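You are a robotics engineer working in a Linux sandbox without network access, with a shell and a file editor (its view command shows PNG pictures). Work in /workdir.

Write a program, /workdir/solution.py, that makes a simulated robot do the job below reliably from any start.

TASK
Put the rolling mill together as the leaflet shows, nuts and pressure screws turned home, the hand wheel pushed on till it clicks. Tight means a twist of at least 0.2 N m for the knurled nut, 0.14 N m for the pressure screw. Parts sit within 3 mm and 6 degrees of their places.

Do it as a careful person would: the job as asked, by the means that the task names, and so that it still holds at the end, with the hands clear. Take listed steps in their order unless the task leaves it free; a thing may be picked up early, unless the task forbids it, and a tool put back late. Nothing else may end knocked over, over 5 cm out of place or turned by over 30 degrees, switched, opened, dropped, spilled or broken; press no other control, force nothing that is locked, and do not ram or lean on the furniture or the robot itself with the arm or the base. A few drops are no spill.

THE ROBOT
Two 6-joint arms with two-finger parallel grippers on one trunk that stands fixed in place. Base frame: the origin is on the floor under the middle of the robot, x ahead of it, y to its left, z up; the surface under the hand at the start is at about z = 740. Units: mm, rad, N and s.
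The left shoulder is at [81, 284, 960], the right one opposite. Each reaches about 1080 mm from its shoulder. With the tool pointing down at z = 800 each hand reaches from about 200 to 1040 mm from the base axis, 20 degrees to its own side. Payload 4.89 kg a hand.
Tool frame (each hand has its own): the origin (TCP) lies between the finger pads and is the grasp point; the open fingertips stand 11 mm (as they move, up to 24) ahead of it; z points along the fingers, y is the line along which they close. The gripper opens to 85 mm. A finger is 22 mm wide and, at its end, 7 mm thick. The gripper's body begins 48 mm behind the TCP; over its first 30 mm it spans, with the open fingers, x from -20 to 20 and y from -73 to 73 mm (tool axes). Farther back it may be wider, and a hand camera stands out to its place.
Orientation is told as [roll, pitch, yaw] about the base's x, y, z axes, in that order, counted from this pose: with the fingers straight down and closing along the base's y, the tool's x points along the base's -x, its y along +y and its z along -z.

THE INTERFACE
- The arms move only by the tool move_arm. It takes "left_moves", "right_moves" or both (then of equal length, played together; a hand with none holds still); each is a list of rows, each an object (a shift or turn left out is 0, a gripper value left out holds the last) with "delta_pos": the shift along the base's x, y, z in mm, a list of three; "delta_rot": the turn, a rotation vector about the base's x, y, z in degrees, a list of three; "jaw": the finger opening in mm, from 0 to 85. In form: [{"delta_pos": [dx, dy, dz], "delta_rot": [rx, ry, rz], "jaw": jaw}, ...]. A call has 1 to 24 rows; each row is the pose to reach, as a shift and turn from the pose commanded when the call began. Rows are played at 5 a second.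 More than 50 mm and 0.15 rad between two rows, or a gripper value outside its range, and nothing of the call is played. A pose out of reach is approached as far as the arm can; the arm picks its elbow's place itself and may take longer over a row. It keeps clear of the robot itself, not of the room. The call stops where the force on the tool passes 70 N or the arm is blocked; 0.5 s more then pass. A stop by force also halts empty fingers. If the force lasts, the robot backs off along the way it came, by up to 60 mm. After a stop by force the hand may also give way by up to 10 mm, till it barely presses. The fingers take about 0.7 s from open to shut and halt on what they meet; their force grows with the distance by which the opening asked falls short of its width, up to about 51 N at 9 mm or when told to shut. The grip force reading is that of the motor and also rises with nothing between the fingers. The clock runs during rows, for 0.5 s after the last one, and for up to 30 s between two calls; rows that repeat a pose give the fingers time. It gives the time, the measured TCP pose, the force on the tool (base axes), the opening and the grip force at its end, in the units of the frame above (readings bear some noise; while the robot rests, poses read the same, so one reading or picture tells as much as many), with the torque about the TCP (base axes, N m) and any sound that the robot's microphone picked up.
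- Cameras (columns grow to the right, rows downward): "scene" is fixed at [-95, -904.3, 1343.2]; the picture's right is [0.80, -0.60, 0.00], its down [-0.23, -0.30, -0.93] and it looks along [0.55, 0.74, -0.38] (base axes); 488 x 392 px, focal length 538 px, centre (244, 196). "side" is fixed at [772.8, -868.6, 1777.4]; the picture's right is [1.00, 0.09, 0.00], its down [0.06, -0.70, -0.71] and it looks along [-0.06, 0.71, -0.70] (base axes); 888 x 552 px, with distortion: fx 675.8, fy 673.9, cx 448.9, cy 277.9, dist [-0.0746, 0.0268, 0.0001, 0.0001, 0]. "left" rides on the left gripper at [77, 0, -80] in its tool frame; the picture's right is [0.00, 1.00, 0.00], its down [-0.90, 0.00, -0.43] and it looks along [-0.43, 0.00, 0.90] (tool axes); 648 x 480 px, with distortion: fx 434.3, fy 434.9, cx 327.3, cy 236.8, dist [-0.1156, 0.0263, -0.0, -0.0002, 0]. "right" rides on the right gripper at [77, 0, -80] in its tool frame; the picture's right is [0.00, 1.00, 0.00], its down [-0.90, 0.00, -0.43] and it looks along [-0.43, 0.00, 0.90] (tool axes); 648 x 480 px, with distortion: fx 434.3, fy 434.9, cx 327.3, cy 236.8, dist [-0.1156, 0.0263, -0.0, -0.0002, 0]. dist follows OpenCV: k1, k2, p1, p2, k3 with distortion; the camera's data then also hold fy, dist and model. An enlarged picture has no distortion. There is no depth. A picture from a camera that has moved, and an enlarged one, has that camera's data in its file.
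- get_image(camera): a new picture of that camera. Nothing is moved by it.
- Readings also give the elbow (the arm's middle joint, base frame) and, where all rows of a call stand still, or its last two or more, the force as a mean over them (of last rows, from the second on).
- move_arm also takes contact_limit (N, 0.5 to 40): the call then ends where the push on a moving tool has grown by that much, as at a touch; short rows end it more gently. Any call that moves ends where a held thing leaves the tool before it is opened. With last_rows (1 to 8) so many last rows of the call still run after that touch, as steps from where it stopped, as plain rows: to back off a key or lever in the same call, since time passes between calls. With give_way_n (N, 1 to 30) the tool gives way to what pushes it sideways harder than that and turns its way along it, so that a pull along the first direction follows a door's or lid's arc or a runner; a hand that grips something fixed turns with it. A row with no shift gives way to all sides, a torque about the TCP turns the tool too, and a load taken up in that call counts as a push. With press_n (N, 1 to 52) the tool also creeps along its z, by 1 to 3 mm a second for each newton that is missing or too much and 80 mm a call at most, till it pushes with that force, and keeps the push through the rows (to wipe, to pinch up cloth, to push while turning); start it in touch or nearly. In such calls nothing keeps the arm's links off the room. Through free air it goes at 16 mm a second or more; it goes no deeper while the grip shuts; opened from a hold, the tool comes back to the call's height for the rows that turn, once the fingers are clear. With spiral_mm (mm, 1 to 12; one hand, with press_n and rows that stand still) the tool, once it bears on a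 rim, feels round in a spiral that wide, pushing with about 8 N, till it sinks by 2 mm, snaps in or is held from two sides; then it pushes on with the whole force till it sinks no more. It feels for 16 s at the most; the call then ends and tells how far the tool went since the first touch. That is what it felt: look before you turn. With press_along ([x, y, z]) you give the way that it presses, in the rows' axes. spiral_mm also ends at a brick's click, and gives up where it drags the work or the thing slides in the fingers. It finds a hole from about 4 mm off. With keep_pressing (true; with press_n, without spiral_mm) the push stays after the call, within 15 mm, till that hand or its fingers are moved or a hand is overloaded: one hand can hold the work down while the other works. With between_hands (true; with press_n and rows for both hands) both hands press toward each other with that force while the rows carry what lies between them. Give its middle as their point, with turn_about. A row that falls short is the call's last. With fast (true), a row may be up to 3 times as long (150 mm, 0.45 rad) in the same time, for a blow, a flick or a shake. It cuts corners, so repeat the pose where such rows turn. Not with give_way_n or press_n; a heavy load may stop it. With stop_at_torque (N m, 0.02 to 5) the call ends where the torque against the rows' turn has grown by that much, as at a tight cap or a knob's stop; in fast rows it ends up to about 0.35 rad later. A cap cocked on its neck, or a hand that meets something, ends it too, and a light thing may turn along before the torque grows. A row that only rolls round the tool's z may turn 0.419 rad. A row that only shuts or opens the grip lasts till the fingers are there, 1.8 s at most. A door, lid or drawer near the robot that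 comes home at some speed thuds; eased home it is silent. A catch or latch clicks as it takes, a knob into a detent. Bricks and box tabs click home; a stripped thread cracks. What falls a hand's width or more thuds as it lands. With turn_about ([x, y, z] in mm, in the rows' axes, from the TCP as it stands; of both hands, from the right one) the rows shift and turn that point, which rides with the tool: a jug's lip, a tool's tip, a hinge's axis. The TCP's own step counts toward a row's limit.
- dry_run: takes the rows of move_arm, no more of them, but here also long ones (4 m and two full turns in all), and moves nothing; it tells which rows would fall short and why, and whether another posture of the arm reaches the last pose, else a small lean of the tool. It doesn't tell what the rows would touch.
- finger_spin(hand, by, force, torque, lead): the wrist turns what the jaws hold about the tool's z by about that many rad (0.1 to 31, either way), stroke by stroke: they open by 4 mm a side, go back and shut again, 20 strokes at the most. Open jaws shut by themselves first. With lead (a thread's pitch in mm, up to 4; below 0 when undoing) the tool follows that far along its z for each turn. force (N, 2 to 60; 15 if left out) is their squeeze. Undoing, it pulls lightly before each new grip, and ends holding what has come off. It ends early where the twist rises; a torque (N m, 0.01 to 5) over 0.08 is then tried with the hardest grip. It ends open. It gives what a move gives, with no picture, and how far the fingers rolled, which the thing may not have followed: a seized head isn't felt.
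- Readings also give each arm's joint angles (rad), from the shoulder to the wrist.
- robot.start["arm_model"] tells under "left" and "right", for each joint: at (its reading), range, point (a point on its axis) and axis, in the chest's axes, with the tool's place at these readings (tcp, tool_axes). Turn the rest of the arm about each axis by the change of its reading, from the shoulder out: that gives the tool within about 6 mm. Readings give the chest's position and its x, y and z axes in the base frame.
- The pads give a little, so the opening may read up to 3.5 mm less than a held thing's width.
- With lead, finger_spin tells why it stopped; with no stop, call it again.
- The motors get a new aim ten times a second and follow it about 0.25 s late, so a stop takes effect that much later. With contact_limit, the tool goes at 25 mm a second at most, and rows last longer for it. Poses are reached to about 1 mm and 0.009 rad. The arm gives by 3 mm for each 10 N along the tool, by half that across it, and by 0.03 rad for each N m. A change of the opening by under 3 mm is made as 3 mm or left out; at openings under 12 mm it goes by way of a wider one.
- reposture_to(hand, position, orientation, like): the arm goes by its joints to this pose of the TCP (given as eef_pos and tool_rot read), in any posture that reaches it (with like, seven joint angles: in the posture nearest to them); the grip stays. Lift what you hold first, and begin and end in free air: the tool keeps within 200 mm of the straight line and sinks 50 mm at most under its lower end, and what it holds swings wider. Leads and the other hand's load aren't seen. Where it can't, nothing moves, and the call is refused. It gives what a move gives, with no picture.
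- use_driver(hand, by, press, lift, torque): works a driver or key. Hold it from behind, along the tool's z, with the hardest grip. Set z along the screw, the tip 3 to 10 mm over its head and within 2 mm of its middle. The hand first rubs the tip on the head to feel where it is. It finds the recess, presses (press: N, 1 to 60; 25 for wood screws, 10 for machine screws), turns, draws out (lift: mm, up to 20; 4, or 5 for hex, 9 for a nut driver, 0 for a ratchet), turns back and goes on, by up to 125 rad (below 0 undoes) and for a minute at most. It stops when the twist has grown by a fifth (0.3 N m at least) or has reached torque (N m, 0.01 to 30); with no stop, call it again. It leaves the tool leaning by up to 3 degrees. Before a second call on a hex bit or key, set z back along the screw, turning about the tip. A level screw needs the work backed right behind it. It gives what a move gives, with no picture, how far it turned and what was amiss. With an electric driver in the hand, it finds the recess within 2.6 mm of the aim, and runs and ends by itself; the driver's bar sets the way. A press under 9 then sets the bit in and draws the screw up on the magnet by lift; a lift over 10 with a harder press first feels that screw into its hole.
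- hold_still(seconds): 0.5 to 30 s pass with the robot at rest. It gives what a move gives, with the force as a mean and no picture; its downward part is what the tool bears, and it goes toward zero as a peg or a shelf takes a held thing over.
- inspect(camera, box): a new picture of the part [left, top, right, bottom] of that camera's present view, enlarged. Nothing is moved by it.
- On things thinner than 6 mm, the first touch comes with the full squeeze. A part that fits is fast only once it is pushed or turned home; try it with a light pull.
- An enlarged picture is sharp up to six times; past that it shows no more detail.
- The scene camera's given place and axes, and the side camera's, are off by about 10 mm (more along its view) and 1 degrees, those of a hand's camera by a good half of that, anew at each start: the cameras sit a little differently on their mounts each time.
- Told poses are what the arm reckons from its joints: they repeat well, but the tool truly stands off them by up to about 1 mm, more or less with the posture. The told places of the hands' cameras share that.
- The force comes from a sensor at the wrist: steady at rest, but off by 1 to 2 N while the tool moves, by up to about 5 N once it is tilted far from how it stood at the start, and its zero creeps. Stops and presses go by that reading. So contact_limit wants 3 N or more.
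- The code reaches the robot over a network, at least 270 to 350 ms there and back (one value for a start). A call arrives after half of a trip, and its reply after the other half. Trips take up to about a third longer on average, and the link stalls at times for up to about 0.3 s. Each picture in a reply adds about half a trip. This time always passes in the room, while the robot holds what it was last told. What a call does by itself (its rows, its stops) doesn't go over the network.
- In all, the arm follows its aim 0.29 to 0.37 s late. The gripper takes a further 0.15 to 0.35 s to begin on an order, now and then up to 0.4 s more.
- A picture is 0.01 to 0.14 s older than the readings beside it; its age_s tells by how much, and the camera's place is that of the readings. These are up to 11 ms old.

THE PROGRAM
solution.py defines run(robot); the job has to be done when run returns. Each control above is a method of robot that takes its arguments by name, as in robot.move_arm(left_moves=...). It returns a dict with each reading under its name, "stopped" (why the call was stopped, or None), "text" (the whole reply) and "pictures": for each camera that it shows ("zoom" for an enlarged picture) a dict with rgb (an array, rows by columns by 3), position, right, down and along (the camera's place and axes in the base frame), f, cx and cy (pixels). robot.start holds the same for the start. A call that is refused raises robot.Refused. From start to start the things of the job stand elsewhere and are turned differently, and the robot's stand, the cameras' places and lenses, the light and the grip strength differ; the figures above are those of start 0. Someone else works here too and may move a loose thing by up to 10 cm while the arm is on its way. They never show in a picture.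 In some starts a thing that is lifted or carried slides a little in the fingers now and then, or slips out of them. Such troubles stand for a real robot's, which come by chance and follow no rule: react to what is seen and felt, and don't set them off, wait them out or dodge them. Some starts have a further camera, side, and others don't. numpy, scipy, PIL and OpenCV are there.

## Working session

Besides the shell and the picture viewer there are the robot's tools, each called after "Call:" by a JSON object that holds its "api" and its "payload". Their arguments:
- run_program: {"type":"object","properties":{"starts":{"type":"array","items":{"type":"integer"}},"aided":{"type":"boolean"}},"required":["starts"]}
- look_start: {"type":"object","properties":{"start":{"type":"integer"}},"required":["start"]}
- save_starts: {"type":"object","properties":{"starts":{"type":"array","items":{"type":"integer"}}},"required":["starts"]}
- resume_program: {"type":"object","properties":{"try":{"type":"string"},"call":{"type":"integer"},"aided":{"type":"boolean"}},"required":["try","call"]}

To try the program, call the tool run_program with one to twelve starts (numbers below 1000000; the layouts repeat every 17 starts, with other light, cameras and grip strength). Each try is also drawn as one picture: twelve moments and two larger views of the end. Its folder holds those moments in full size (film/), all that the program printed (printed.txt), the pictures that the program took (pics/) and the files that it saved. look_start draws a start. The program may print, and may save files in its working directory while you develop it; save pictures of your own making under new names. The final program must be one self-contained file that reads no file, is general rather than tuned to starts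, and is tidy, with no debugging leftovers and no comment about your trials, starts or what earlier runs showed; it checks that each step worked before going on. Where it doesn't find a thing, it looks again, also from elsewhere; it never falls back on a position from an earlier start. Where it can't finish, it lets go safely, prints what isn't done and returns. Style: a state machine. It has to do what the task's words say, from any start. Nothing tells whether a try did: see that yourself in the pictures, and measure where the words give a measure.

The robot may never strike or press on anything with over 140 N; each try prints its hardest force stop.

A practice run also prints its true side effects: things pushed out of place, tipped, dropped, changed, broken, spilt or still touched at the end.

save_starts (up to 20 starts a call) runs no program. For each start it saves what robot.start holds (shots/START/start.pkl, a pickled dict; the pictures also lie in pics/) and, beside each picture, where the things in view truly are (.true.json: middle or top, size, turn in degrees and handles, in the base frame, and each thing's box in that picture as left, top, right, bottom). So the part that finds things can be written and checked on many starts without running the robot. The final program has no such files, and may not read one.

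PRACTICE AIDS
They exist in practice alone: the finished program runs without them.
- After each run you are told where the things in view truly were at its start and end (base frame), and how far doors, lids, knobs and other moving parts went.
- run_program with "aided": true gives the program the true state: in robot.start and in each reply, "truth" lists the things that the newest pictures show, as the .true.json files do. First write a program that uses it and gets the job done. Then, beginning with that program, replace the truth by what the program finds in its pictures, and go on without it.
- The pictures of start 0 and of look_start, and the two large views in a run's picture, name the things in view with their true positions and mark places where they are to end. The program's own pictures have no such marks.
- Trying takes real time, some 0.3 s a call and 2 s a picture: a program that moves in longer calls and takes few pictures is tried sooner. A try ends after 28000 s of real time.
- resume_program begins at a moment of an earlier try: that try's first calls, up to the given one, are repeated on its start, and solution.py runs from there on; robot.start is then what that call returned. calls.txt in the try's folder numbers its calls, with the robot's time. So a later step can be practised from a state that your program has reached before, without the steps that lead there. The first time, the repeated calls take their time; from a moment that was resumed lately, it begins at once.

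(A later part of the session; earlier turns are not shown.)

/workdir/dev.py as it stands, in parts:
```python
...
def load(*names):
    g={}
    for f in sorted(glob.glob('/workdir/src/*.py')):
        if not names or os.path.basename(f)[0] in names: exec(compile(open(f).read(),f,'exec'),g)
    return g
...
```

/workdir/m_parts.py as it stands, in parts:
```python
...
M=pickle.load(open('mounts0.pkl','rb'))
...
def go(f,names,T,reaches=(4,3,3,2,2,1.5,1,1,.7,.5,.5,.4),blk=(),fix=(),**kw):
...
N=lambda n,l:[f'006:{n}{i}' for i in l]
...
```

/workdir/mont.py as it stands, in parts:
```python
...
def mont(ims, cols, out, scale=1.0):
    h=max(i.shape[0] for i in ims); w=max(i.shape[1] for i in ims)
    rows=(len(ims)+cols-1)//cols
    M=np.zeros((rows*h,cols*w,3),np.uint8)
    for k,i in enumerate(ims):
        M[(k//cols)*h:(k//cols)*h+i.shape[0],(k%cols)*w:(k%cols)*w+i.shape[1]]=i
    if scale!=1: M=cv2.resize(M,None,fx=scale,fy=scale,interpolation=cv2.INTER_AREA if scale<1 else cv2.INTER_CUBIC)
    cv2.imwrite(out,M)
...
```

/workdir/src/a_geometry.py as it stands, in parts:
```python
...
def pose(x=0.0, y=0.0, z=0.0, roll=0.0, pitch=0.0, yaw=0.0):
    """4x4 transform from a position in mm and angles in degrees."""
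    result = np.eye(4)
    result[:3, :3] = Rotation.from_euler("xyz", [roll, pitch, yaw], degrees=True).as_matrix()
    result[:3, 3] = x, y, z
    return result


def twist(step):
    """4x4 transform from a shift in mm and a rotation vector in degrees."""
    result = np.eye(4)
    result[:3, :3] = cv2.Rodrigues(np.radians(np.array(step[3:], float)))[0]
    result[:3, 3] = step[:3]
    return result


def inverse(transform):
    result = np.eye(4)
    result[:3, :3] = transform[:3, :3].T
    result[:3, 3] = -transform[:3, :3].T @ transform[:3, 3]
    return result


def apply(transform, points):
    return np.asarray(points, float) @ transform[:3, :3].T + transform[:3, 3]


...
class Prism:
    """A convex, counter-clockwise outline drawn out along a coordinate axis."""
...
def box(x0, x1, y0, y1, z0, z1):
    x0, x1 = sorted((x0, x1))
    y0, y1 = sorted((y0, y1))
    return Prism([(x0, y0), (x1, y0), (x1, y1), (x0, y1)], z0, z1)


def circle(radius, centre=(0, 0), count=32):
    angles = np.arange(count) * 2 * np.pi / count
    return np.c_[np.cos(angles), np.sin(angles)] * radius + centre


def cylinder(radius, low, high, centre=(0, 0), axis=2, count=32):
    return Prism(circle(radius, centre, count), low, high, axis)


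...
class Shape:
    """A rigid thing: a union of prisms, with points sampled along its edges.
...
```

View /workdir/view/a.png

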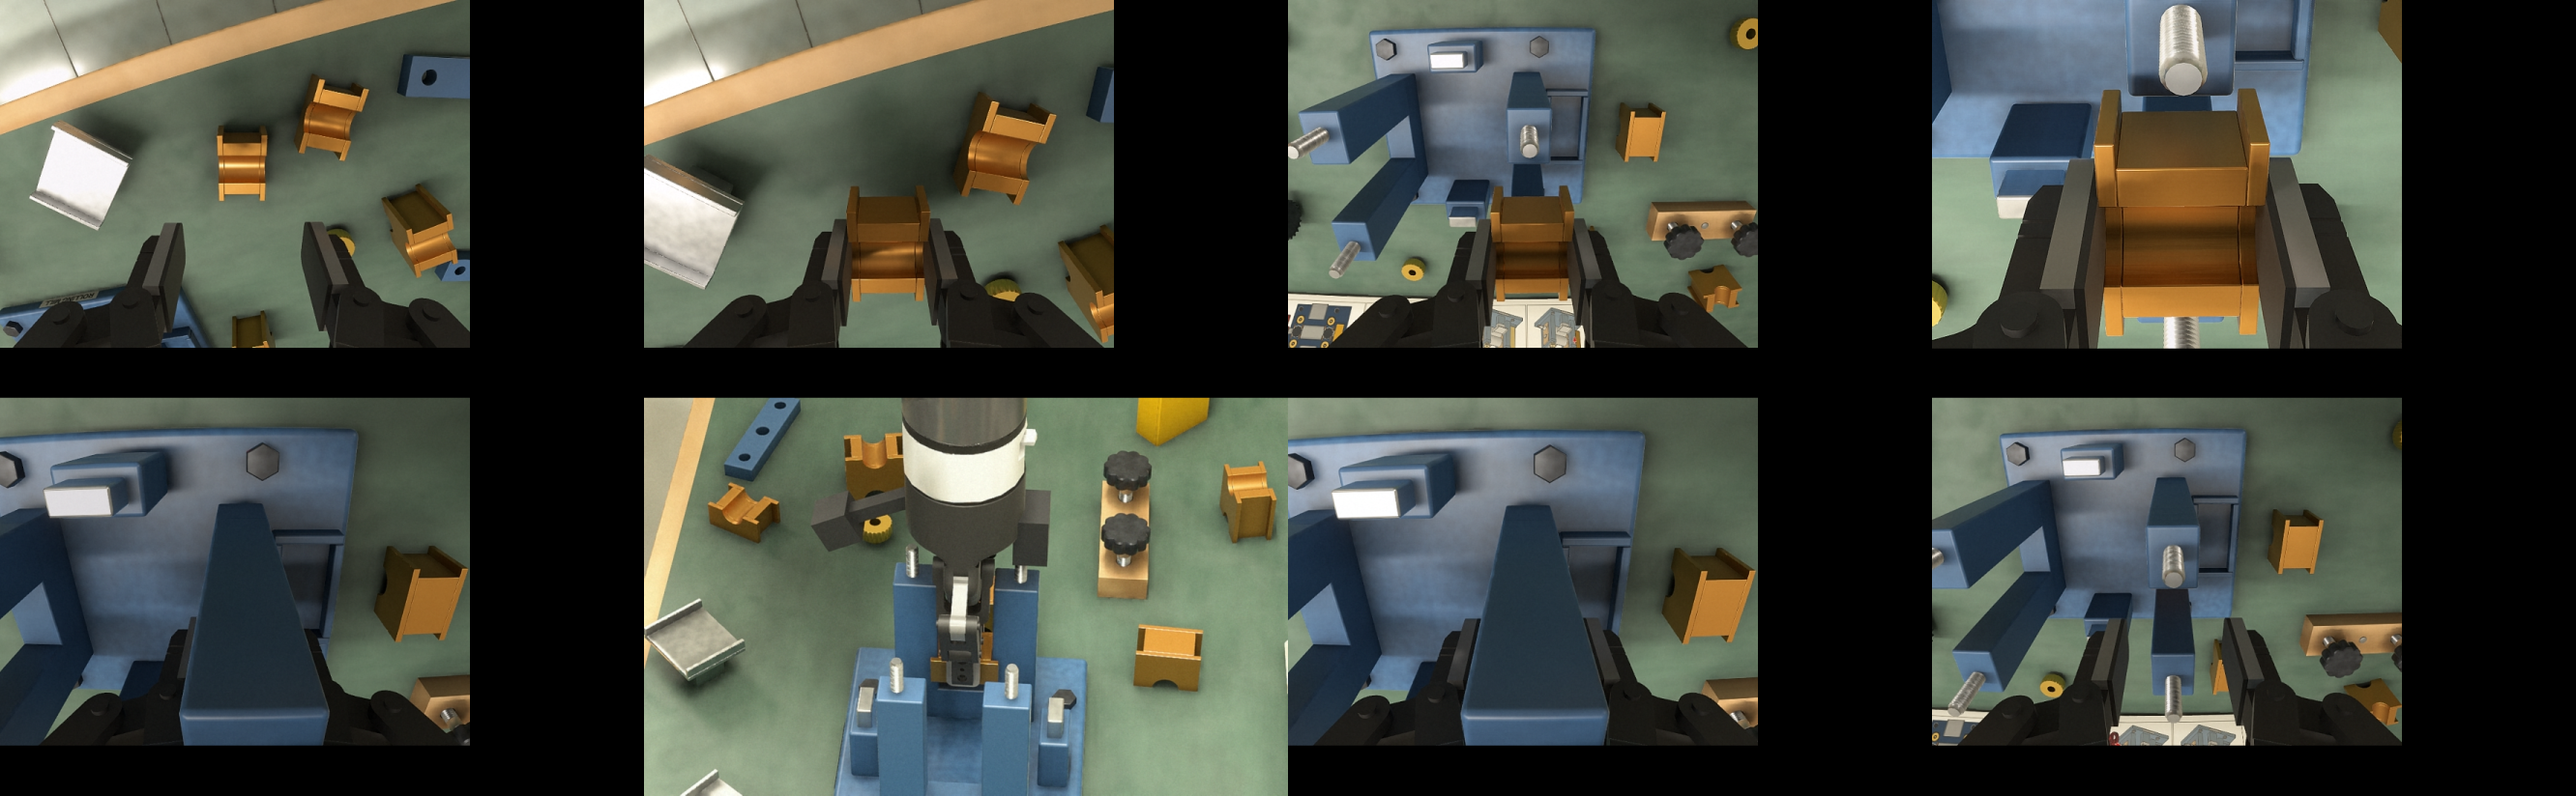

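```bash
cd /workdir; d=$(ls -d runs/* | tail -1); head -19 $d/printed.txt
```

```text
pre0 4.7 [530.2, 238.7, 849.9] [0.002, 0.005, -0.271] [0.3, 0.1, 0.7] [-0.01, 0.04, 0.01] 85.1 0.1 None
pre1 5.8 [530.7, 238.1, 850.0] [-0.002, -0.005, -0.269] [-0.1, 0.1, 0.3] [-0.01, -0.02, 0.02] 85.1 0.1 None
pre2 7.0 [529.5, 238.7, 849.9] [0.002, 0.004, -0.27] [0.2, 0.4, 0.4] [-0.06, 0.03, 0.01] 85.1 0.1 None
pre3 8.1 [530.5, 238.1, 849.9] [-0.002, -0.005, -0.27] [-0.2, 0.1, 0.4] [-0.02, -0.03, 0.0] 85.1 0.1 None
[0.3, 0, 0] 9.2 [530.4, 238.1, 849.9] [-0.002, -0.005, -0.27] [-0.4, 0.6, 0.2] [-0.08, -0.05, 0.0] 85.1 0.0 None
[0.3, 0, 0] 10.3 [531.8, 238.2, 849.8] [-0.002, -0.005, -0.27] [-0.1, 0.3, 0.5] [-0.04, 0.0, 0.0] 85.1 0.0 None
[-0.3, 0, 0] 11.5 [531.8, 238.2, 849.8] [-0.002, -0.005, -0.27] [0.0, 0.3, 0.3] [-0.05, 0.02, 0.01] 85.1 0.0 None
[-0.3, 0, 0] 12.6 [530.4, 238.1, 849.9] [-0.002, -0.005, -0.27] [-0.4, -0.2, 0.3] [0.03, -0.05, 0.01] 85.1 0.0 None
[0, 0.3, 0] 13.8 [530.5, 238.2, 849.9] [-0.002, -0.005, -0.27] [0.2, -0.3, 0.2] [0.04, 0.04, 0.0] 85.1 0.0 None
[0, 0.3, 0] 14.9 [531.0, 238.9, 849.9] [-0.002, -0.005, -0.27] [-0.1, -0.1, -0.1] [0.0, -0.02, 0.01] 85.1 0.0 None
[0, -0.6, 0] 16.1 [531.0, 238.8, 849.9] [-0.002, -0.005, -0.27] [-0.3, 0.0, 0.1] [-0.01, -0.06, 0.02] 85.1 0.1 None
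[0, 0, -5] 17.2 [530.5, 238.0, 845.9] [-0.002, -0.005, -0.27] [0.1, 0.1, 0.5] [-0.01, 0.01, 0.02] 85.1 0.0 None
[0, 0, -5] 18.3 [530.4, 237.9, 840.6] [-0.002, -0.005, -0.27] [0.1, 0.0, 0.8] [0.01, 0.0, 0.01] 85.1 0.0 None
[0, 0, 5] 19.4 [530.4, 237.9, 846.1] [-0.002, -0.005, -0.27] [0.4, 0.0, 0.3] [0.0, 0.06, 0.0] 85.1 0.0 None
[0, 0, 5] 20.5 [530.1, 237.9, 850.5] [-0.002, -0.005, -0.27] [0.4, 0.3, 0.1] [-0.04, 0.06, -0.02] 85.1 0.0 None
hold 22.4 [530.3, 237.9, 850.6] [-0.002, -0.005, -0.27] [0.3, 0.2, 0.0] [-0.03, 0.04, 0.0] 85.1 0.0 None
down0 26.0 [530.6, 238.4, 766.5] [-0.003, 0.002, -0.271] [0.0, -0.1, 0.5] [0.01, -0.01, 0.01] 50.4 0.1 None
down1 27.1 [530.6, 238.7, 767.6] [0.005, -0.003, -0.271] [0.0, -0.2, 0.6] [0.03, 0.0, 0.0] 50.4 0.0 None
shut 29.2 [530.5, 238.7, 767.6] [0.005, -0.003, -0.271] [-0.3, 0.4, 1.2] [0.0, 0.04, 0.0] 30.1 50.4 None
```

```bash
cd /workdir; python3 - <<'EOF'
import re
s=open('src/a_geometry.py').read()
a=s.index('def inverse(transform):'); b=s.index('def apply(')
s=s[:a]+'def inverse(transform):\n    return np.linalg.inv(transform)\n\n\n'+s[b:]
open('src/a_geometry.py','w').write(s)
EOF
cat > m_f2.py <<'EOF'
from m_parts import *
M1=pickle.load(open('mounts1.pkl','rb'))
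M['left']=M['left']@twist([-0.57,1.09,0.93,0.05,0.01,-0.04])@np.diag([1/(1-.0103),1/(1-.0103),1,1])
M['right']=M['right']@twist([-0.9,0.54,-1.13,-0.05,0.11,-0.06])@np.diag([1/(1-.0012),1/(1-.0012),1,1])
pickle.dump(M,open('mounts2.pkl','wb'))
def frame(bx=79.5,by0=-76,by1=107.5,bz=13.5,px0=18.2,px1=46.6,py0=41.2,py1=62.7,pz=136.3,sill=41.7,sx=35,sy=52,sr=3.9,st=3,sz=161,ex0=52.4,ex1=71.5,ey=16.7,ez=55.5,tx0=57.4,tx1=66.5,ty=10.7,tz=71.7,gx=33,gix=29,gy0=67,giy0=71,giy1=97,gy1=101,gz=22,hx=64,hy0=-62,hy1=62,hr=8.6,hz=19):
    s=[box(-bx,bx,by0,by1,0,bz)]
    for a in (1,-1):
        s+=[box(-px0,px0,a*py0,a*py1,bz,sill),box(a*ex0,a*ex1,-ey,ey,bz,ez),box(a*tx0,a*tx1,-ty,ty,ez,tz),box(a*gix,a*gx,gy0,gy1,bz,gz)]
        s+=[Prism(circle(hr,(a*hx,y),6),bz,hz) for y in (hy0,hy1)]
        for b in (1,-1):
            s+=[box(a*px0,a*px1,b*py0,b*py1,bz,pz),cylinder(sr,pz,sz-1,(a*sx,b*sy),count=16),cylinder(st,sz-1,sz,(a*sx,b*sy),count=16)]
    s+=[box(-gix,gix,gy0,giy0,bz,gz),box(-gix,gix,giy1,gy1,bz,gz)]
    return Shape(s)
if __name__=='__main__':
    names=[f'005:Fl{i}' for i in range(8)]+N('post',range(5))+N('pocket',range(5))+N('tenon',range(5))+[f'005:Fr{i}' for i in range(6)]+['004:f_front','004:f_right','004:f_right2']
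    o=go(frame,names,pose(699.5,50.7,740.2),(2,1.5,1.5,1,1,.7,.7,.5,.5))[0]
    mont([o[k] for k in (3,9,14,15,20,28)],3,'view/a.png',1)
    go(saddle,N('sad',range(5)),pose(530.3,238.4,740.2,yaw=-15.5),(1,.7,.5,.4),zt=0.01,h=20)
    go(double,N('dbl',range(3))+['004:dbl_a','004:dbl_b','004:dbl_top'],pose(610.5,347.7,740.2,yaw=9),(1,.7,.5,.4),zt=0.01,h=40.5)
    go(plate,N('plate',range(4))+['004:br_top'],pose(684.6,421.5,740.2,yaw=71.8),(1,.7,.5,.4),r=4.75)
    go(guard,N('guard',(0,1,2,4))+['004:g_top','004:g_a'],pose(841,442,740.2,yaw=224),(2,1,.7,.5,.4),fix=['t'])
    go(feed,N('feed',range(5)),pose(548,-19,740.2,yaw=52),(1,.7,.5,.4),z0=22.5,z1=25.3,h=32.3)
    go(screws,N('screw',range(1,4))+['004:scr_top','004:scr_front'],pose(804,291,740.2),(2,1,.7,.5,.4),X=18,Y=55,sy=36,R=17.8,k0=41.5,k1=51.5)
EOF
export OMP_NUM_THREADS=1 OPENBLAS_NUM_THREADS=1; time python3 m_f2.py
```

```text
frame
support [0.81 0.82 0.75 0.78 0.81 0.76 0.8  0.75 0.76 0.81 0.75 0.85 0.78 0.71 0.7  0.79 0.82 0.73 0.86 0.7  0.87 0.87 0.72 0.79 0.81 0.74 0.72 0.73 0.76 0.83 0.73 0.71]
bx=79.03(0.04), by0=-75.84(0.06), by1=107.69(0.06), bz=12.33(0.13), px0=18.27(0.03), px1=46.64(0.03), py0=41.35(0.02), py1=62.61(0.03), pz=136.71(0.10), sill=41.69(0.12), sx=34.95(0.03), sy=51.95(0.03), sr=3.96(0.02), st=3.01(0.02), sz=161.32(0.10), ex0=52.71(0.07), ex1=70.90(0.06), ey=16.86(0.03), ez=55.27(0.14), tx0=57.56(0.06), tx1=66.58(0.06), ty=10.73(0.05), tz=71.59(0.12), gx=32.89(0.06), gix=29.04(0.06), gy0=68.22(0.07), giy0=72.44(0.07), giy1=99.26(0.05), gy1=99.26(0.05), gz=23.48(0.10), hx=67.06(0.06), hy0=-61.91(0.08), hy1=62.17(0.09), hr=8.48(0.04), hz=20.22(0.14)
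pose [699.4   50.67 740.31] 0.13  view err 0.8
saddle
support [0.79 0.89 0.86 0.86 0.88]
h=19.75(0.05), L=22.53(0.03), W=14.92(0.03), l=17.53(0.03), w=11.59(0.04), r=9.43(0.03), zt=0.00(0.08)
pose [530.2  238.41 740.26] -15.42  view err 0.58
double
support [0.86 0.79 0.87 0.85 0.88 0.87]
h=40.57(0.07), L=22.46(0.04), W=14.94(0.02), l=17.49(0.04), w=11.55(0.03), r=9.46(0.03), zt=0.07(0.09)
pose [610.38 347.64 740.22] 8.95  view err 0.69
plate
support [0.91 0.85 0.89 0.9  0.95]
L=47.64(0.06), W=11.84(0.03), h=12.61(0.08), sx=34.87(0.06), r=4.75(0.03), R=5.46(0.05)
pose [684.18 421.34 740.17] 71.81  view err 0.65
guard
support [0.91 0.97 0.92 0.96 0.96 0.81]
X=27.72(0.04), Y=12.42(0.02), h=117.94(0.14)
pose [840.59 442.24 740.22] -135.99  view err 0.37
feed
support [0.78 0.84 0.86 0.89 0.57]
X=24.07(0.05), Y=28.00(0.04), y=25.32(0.04), z0=22.96(0.08), z1=25.23(0.08), h=32.24(0.08), sx=12.01(0.07), sy=16.92(0.08)
pose [548.06 -19.21 740.25] 52.08  view err 0.79
screws
support [0.84 0.85 0.72 0.76 0.78]
X=18.00(0.04), Y=55.08(0.06), h=19.66(0.06), sy=36.12(0.05), R=17.87(0.04), k0=41.40(0.12), k1=51.50(0.09), r=4.95(0.06)
pose [804.49 290.48 740.19] 0.06  view err 0.49
real	0m16.203s
user	0m14.970s
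sys	0m1.124s
```

View /workdir/view/a.png

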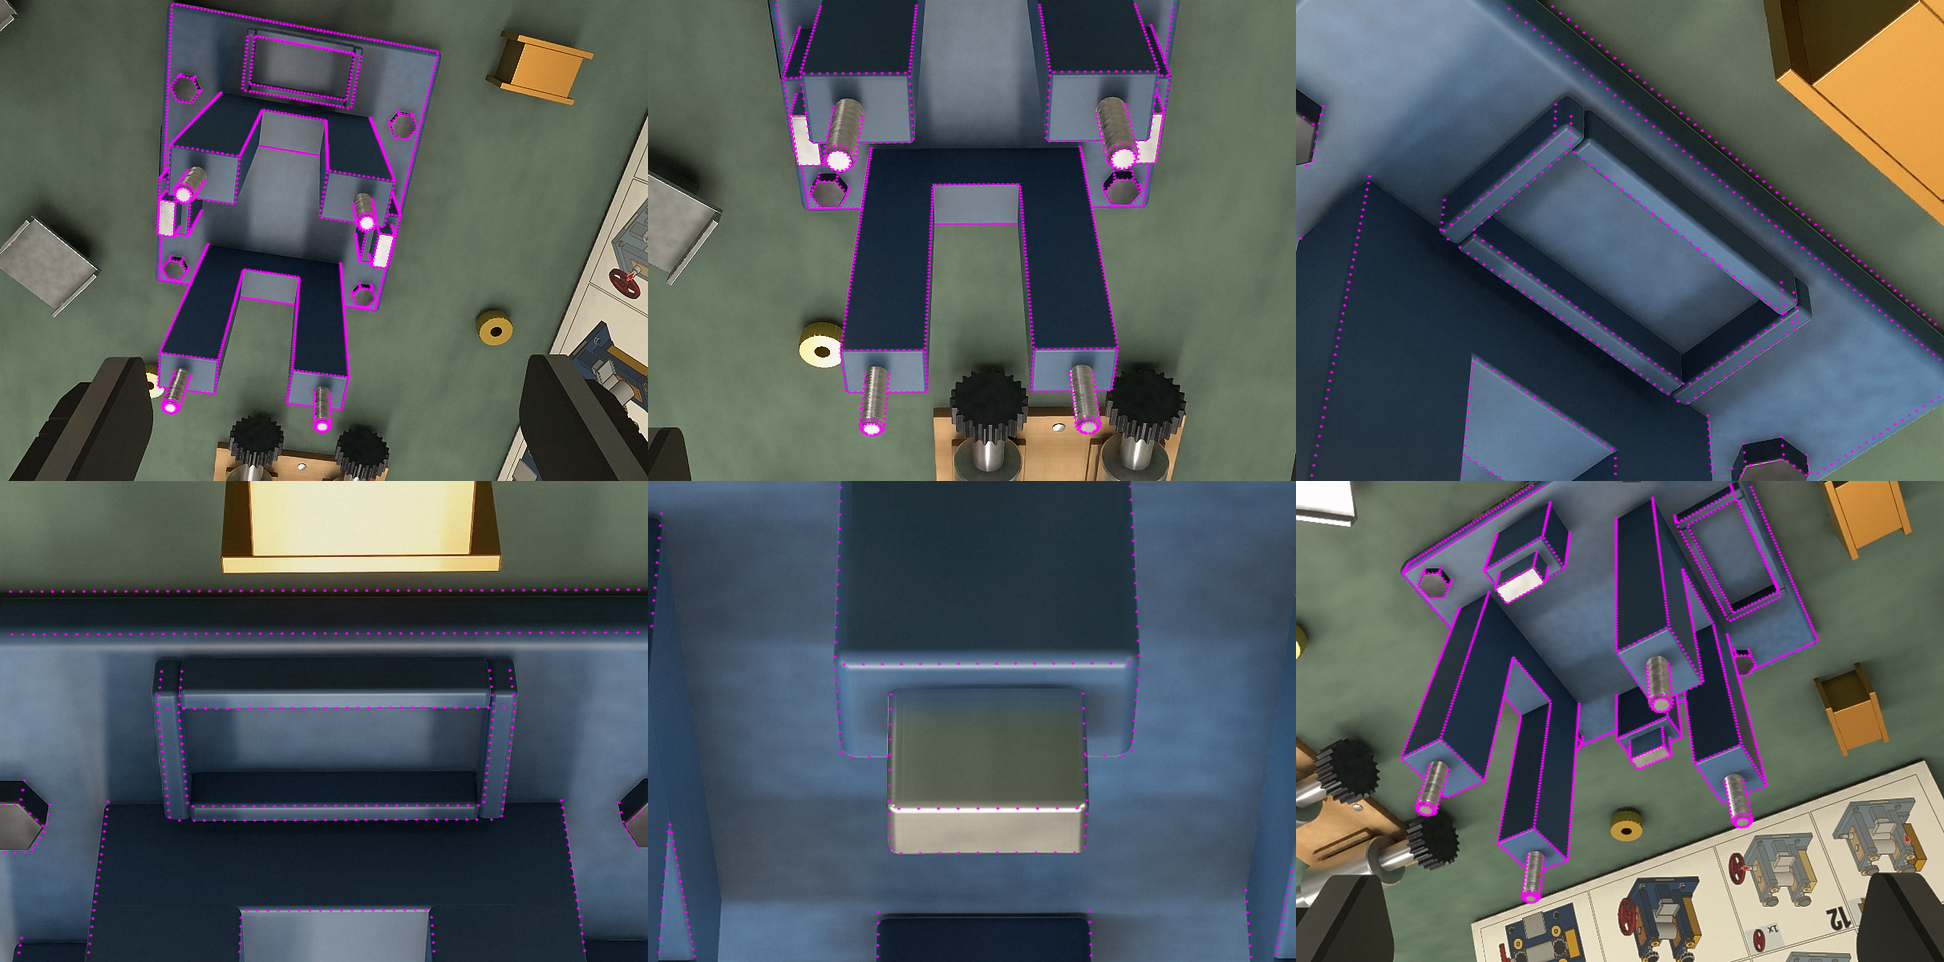

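```bash
cd /workdir && ls && cat src/a_geometry.py
```

```text
dev.py
exlib.py
kin0.py
leaf.py
m_cal.py
m_f2.py
m_frame.py
m_joint.py
m_parts.py
m_w.py
mont.py
mounts0.pkl
mounts1.pkl
mounts2.pkl
pics
runs
shots
solution.py
src
start0
tr.py
tri.py
view
import itertools

import cv2
import numpy as np
from scipy.spatial.transform import Rotation

# ---------------------------------------------------------------- geometry


def pose(x=0.0, y=0.0, z=0.0, roll=0.0, pitch=0.0, yaw=0.0):
    """4x4 transform from a position in mm and angles in degrees."""
    result = np.eye(4)
    result[:3, :3] = Rotation.from_euler("xyz", [roll, pitch, yaw], degrees=True).as_matrix()
    result[:3, 3] = x, y, z
    return result


def twist(step):
    """4x4 transform from a shift in mm and a rotation vector in degrees."""
    result = np.eye(4)
    result[:3, :3] = cv2.Rodrigues(np.radians(np.array(step[3:], float)))[0]
    result[:3, 3] = step[:3]
    return result


def inverse(transform):
    return np.linalg.inv(transform)


def apply(transform, points):
    return np.asarray(points, float) @ transform[:3, :3].T + transform[:3, 3]


def shifted(transform, shift):
    result = transform.copy()
    result[:3, 3] += shift
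    return result


def raised(transform, height):
    return shifted(transform, (0, 0, height))


def difference(start, end):
    """Shift and rotation vector (degrees), in base axes, that lead from one pose to another."""
    turn = Rotation.from_matrix(end[:3, :3] @ start[:3, :3].T).as_rotvec(degrees=True)
    return np.concatenate([end[:3, 3] - start[:3, 3], turn])


def moved(transform, step):
    """The pose after a shift and a turn about its own origin, both in base axes."""
    result = shifted(transform, step[:3])
    result[:3, :3] = twist(step)[:3, :3] @ transform[:3, :3]
    return result


def unit(vectors):
    return vectors / np.maximum(np.linalg.norm(vectors, axis=-1, keepdims=True), 1e-9)


def heading(transform):
    return float(np.degrees(np.arctan2(transform[1, 0], transform[0, 0])))


def angle_between(first, second):
    return float(np.degrees(np.arccos(np.clip(np.dot(first, second), -1, 1))))


class Prism:
    """A convex, counter-clockwise outline drawn out along a coordinate axis."""

    def __init__(self, outline, low, high, axis=2):
        outline = np.asarray(outline, float)
        count = len(outline)
        bottom, top = (np.roll(np.c_[outline, np.full(count, level)], axis + 1, 1) for level in (low, high))
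        up = np.tile(np.eye(3)[axis], (count, 1))
        sides = unit(np.cross(np.roll(bottom, -1, 0) - bottom, up))
        self.normals = np.vstack([sides, up[0], -up[0]])
        self.offsets = np.r_[(sides * bottom).sum(1), high, -low]
        self.corners = np.vstack([bottom, top])
        self.edges = np.stack([np.vstack([bottom, top, bottom]),
                               np.vstack([np.roll(bottom, -1, 0), np.roll(top, -1, 0), top]),
                               np.vstack([sides, sides, sides]),
                               np.vstack([-up, up, np.roll(sides, 1, 0)])], 1)


def box(x0, x1, y0, y1, z0, z1):
    x0, x1 = sorted((x0, x1))
    y0, y1 = sorted((y0, y1))
    return Prism([(x0, y0), (x1, y0), (x1, y1), (x0, y1)], z0, z1)


def circle(radius, centre=(0, 0), count=32):
    angles = np.arange(count) * 2 * np.pi / count
    return np.c_[np.cos(angles), np.sin(angles)] * radius + centre


def cylinder(radius, low, high, centre=(0, 0), axis=2, count=32):
    return Prism(circle(radius, centre, count), low, high, axis)


def mark(outline, level, facing=1, axis=2):
    """Edges of a closed line that lies on a flat face, such as the mouth of a hole."""
    starts = np.roll(np.c_[outline, np.full(len(outline), level)], axis + 1, 1)
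    normals = np.tile(facing * np.eye(3)[axis], (len(outline), 1))
    return np.stack([starts, np.roll(starts, -1, 0), normals, normals], 1)


class Shape:
    """A rigid thing: a union of prisms, with points sampled along its edges.

    `plain` prisms hide what lies behind them but have no edges worth matching.
    """

    def __init__(self, prisms, marks=(), plain=(), spacing=2.0):
        solids = list(prisms) + list(plain)
        self.normals = np.vstack([solid.normals for solid in solids])
        self.offsets = np.concatenate([solid.offsets for solid in solids])
        self.first = np.cumsum([0] + [len(solid.offsets) for solid in solids[:-1]])
        self.hulls = [solid.corners for solid in solids]
        self.corners = np.vstack(self.hulls)
        self.centre = (self.corners.min(0) + self.corners.max(0)) / 2
        self.radius = np.linalg.norm(self.corners - self.centre, axis=1).max()
        self.edges = edges = np.vstack([solid.edges for solid in prisms] + list(marks))
        lengths = np.linalg.norm(edges[:, 1] - edges[:, 0], axis=1)
        counts = np.maximum(1, (lengths / spacing).astype(int))
        index = np.repeat(np.arange(len(edges)), counts)
        share = np.concatenate([(np.arange(count) + 0.5) / count for count in counts])
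        start, end, one, other = edges[index].transpose(1, 0, 2)
        points = start + share[:, None] * (end - start)
        keep = np.ones(len(points), bool)
        for probe in (one + other, one - 0.5 * other, other - 0.5 * one):
            keep &= self.distance(points + 0.1 * probe) > 0
        self.index, self.share = index[keep], share[keep]
        self.points, self.tangents = points[keep], unit(end - start)[keep]
        self.one, self.other = one[keep], other[keep]
        bend = (self.one * self.other).sum(1)
        self.smooth = (bend > 0.85) & (bend < 0.99999)

    def distance(self, points):
        """Signed distance to the surface; a lower bound outside."""
        return np.maximum.reduceat(points @ self.normals.T - self.offsets, self.first, 1).min(1)

    def hides(self, points, eye):
        """Which of the points cannot be seen from the eye."""
        outside = points @ self.normals.T - self.offsets
        slope = (eye @ self.normals.T - self.offsets) - outside
        slope[np.abs(slope) < 1e-9] = 1e-9
        crossing = -outside / slope
        enter = np.maximum.reduceat(np.where(slope < 0, crossing, 0.0), self.first, 1)
        leave = np.minimum.reduceat(np.where(slope > 0, crossing, 1.0), self.first, 1)
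        return (np.maximum(enter, 0) < np.minimum(leave, 1)).any(1)

    def visible(self, eye):
        """Indices of the edge points that show from the eye."""
        sight = unit(eye - self.points)
        one, other = (self.one * sight).sum(1), (self.other * sight).sum(1)
        facing = np.where(self.smooth, one * other < 0, np.maximum(one, other) > 0.1)
        index = np.flatnonzero(facing)
        lifted = self.points[index] + 0.15 * (self.one[index] + self.other[index])
        return index[~self.hides(lifted, eye)]
```

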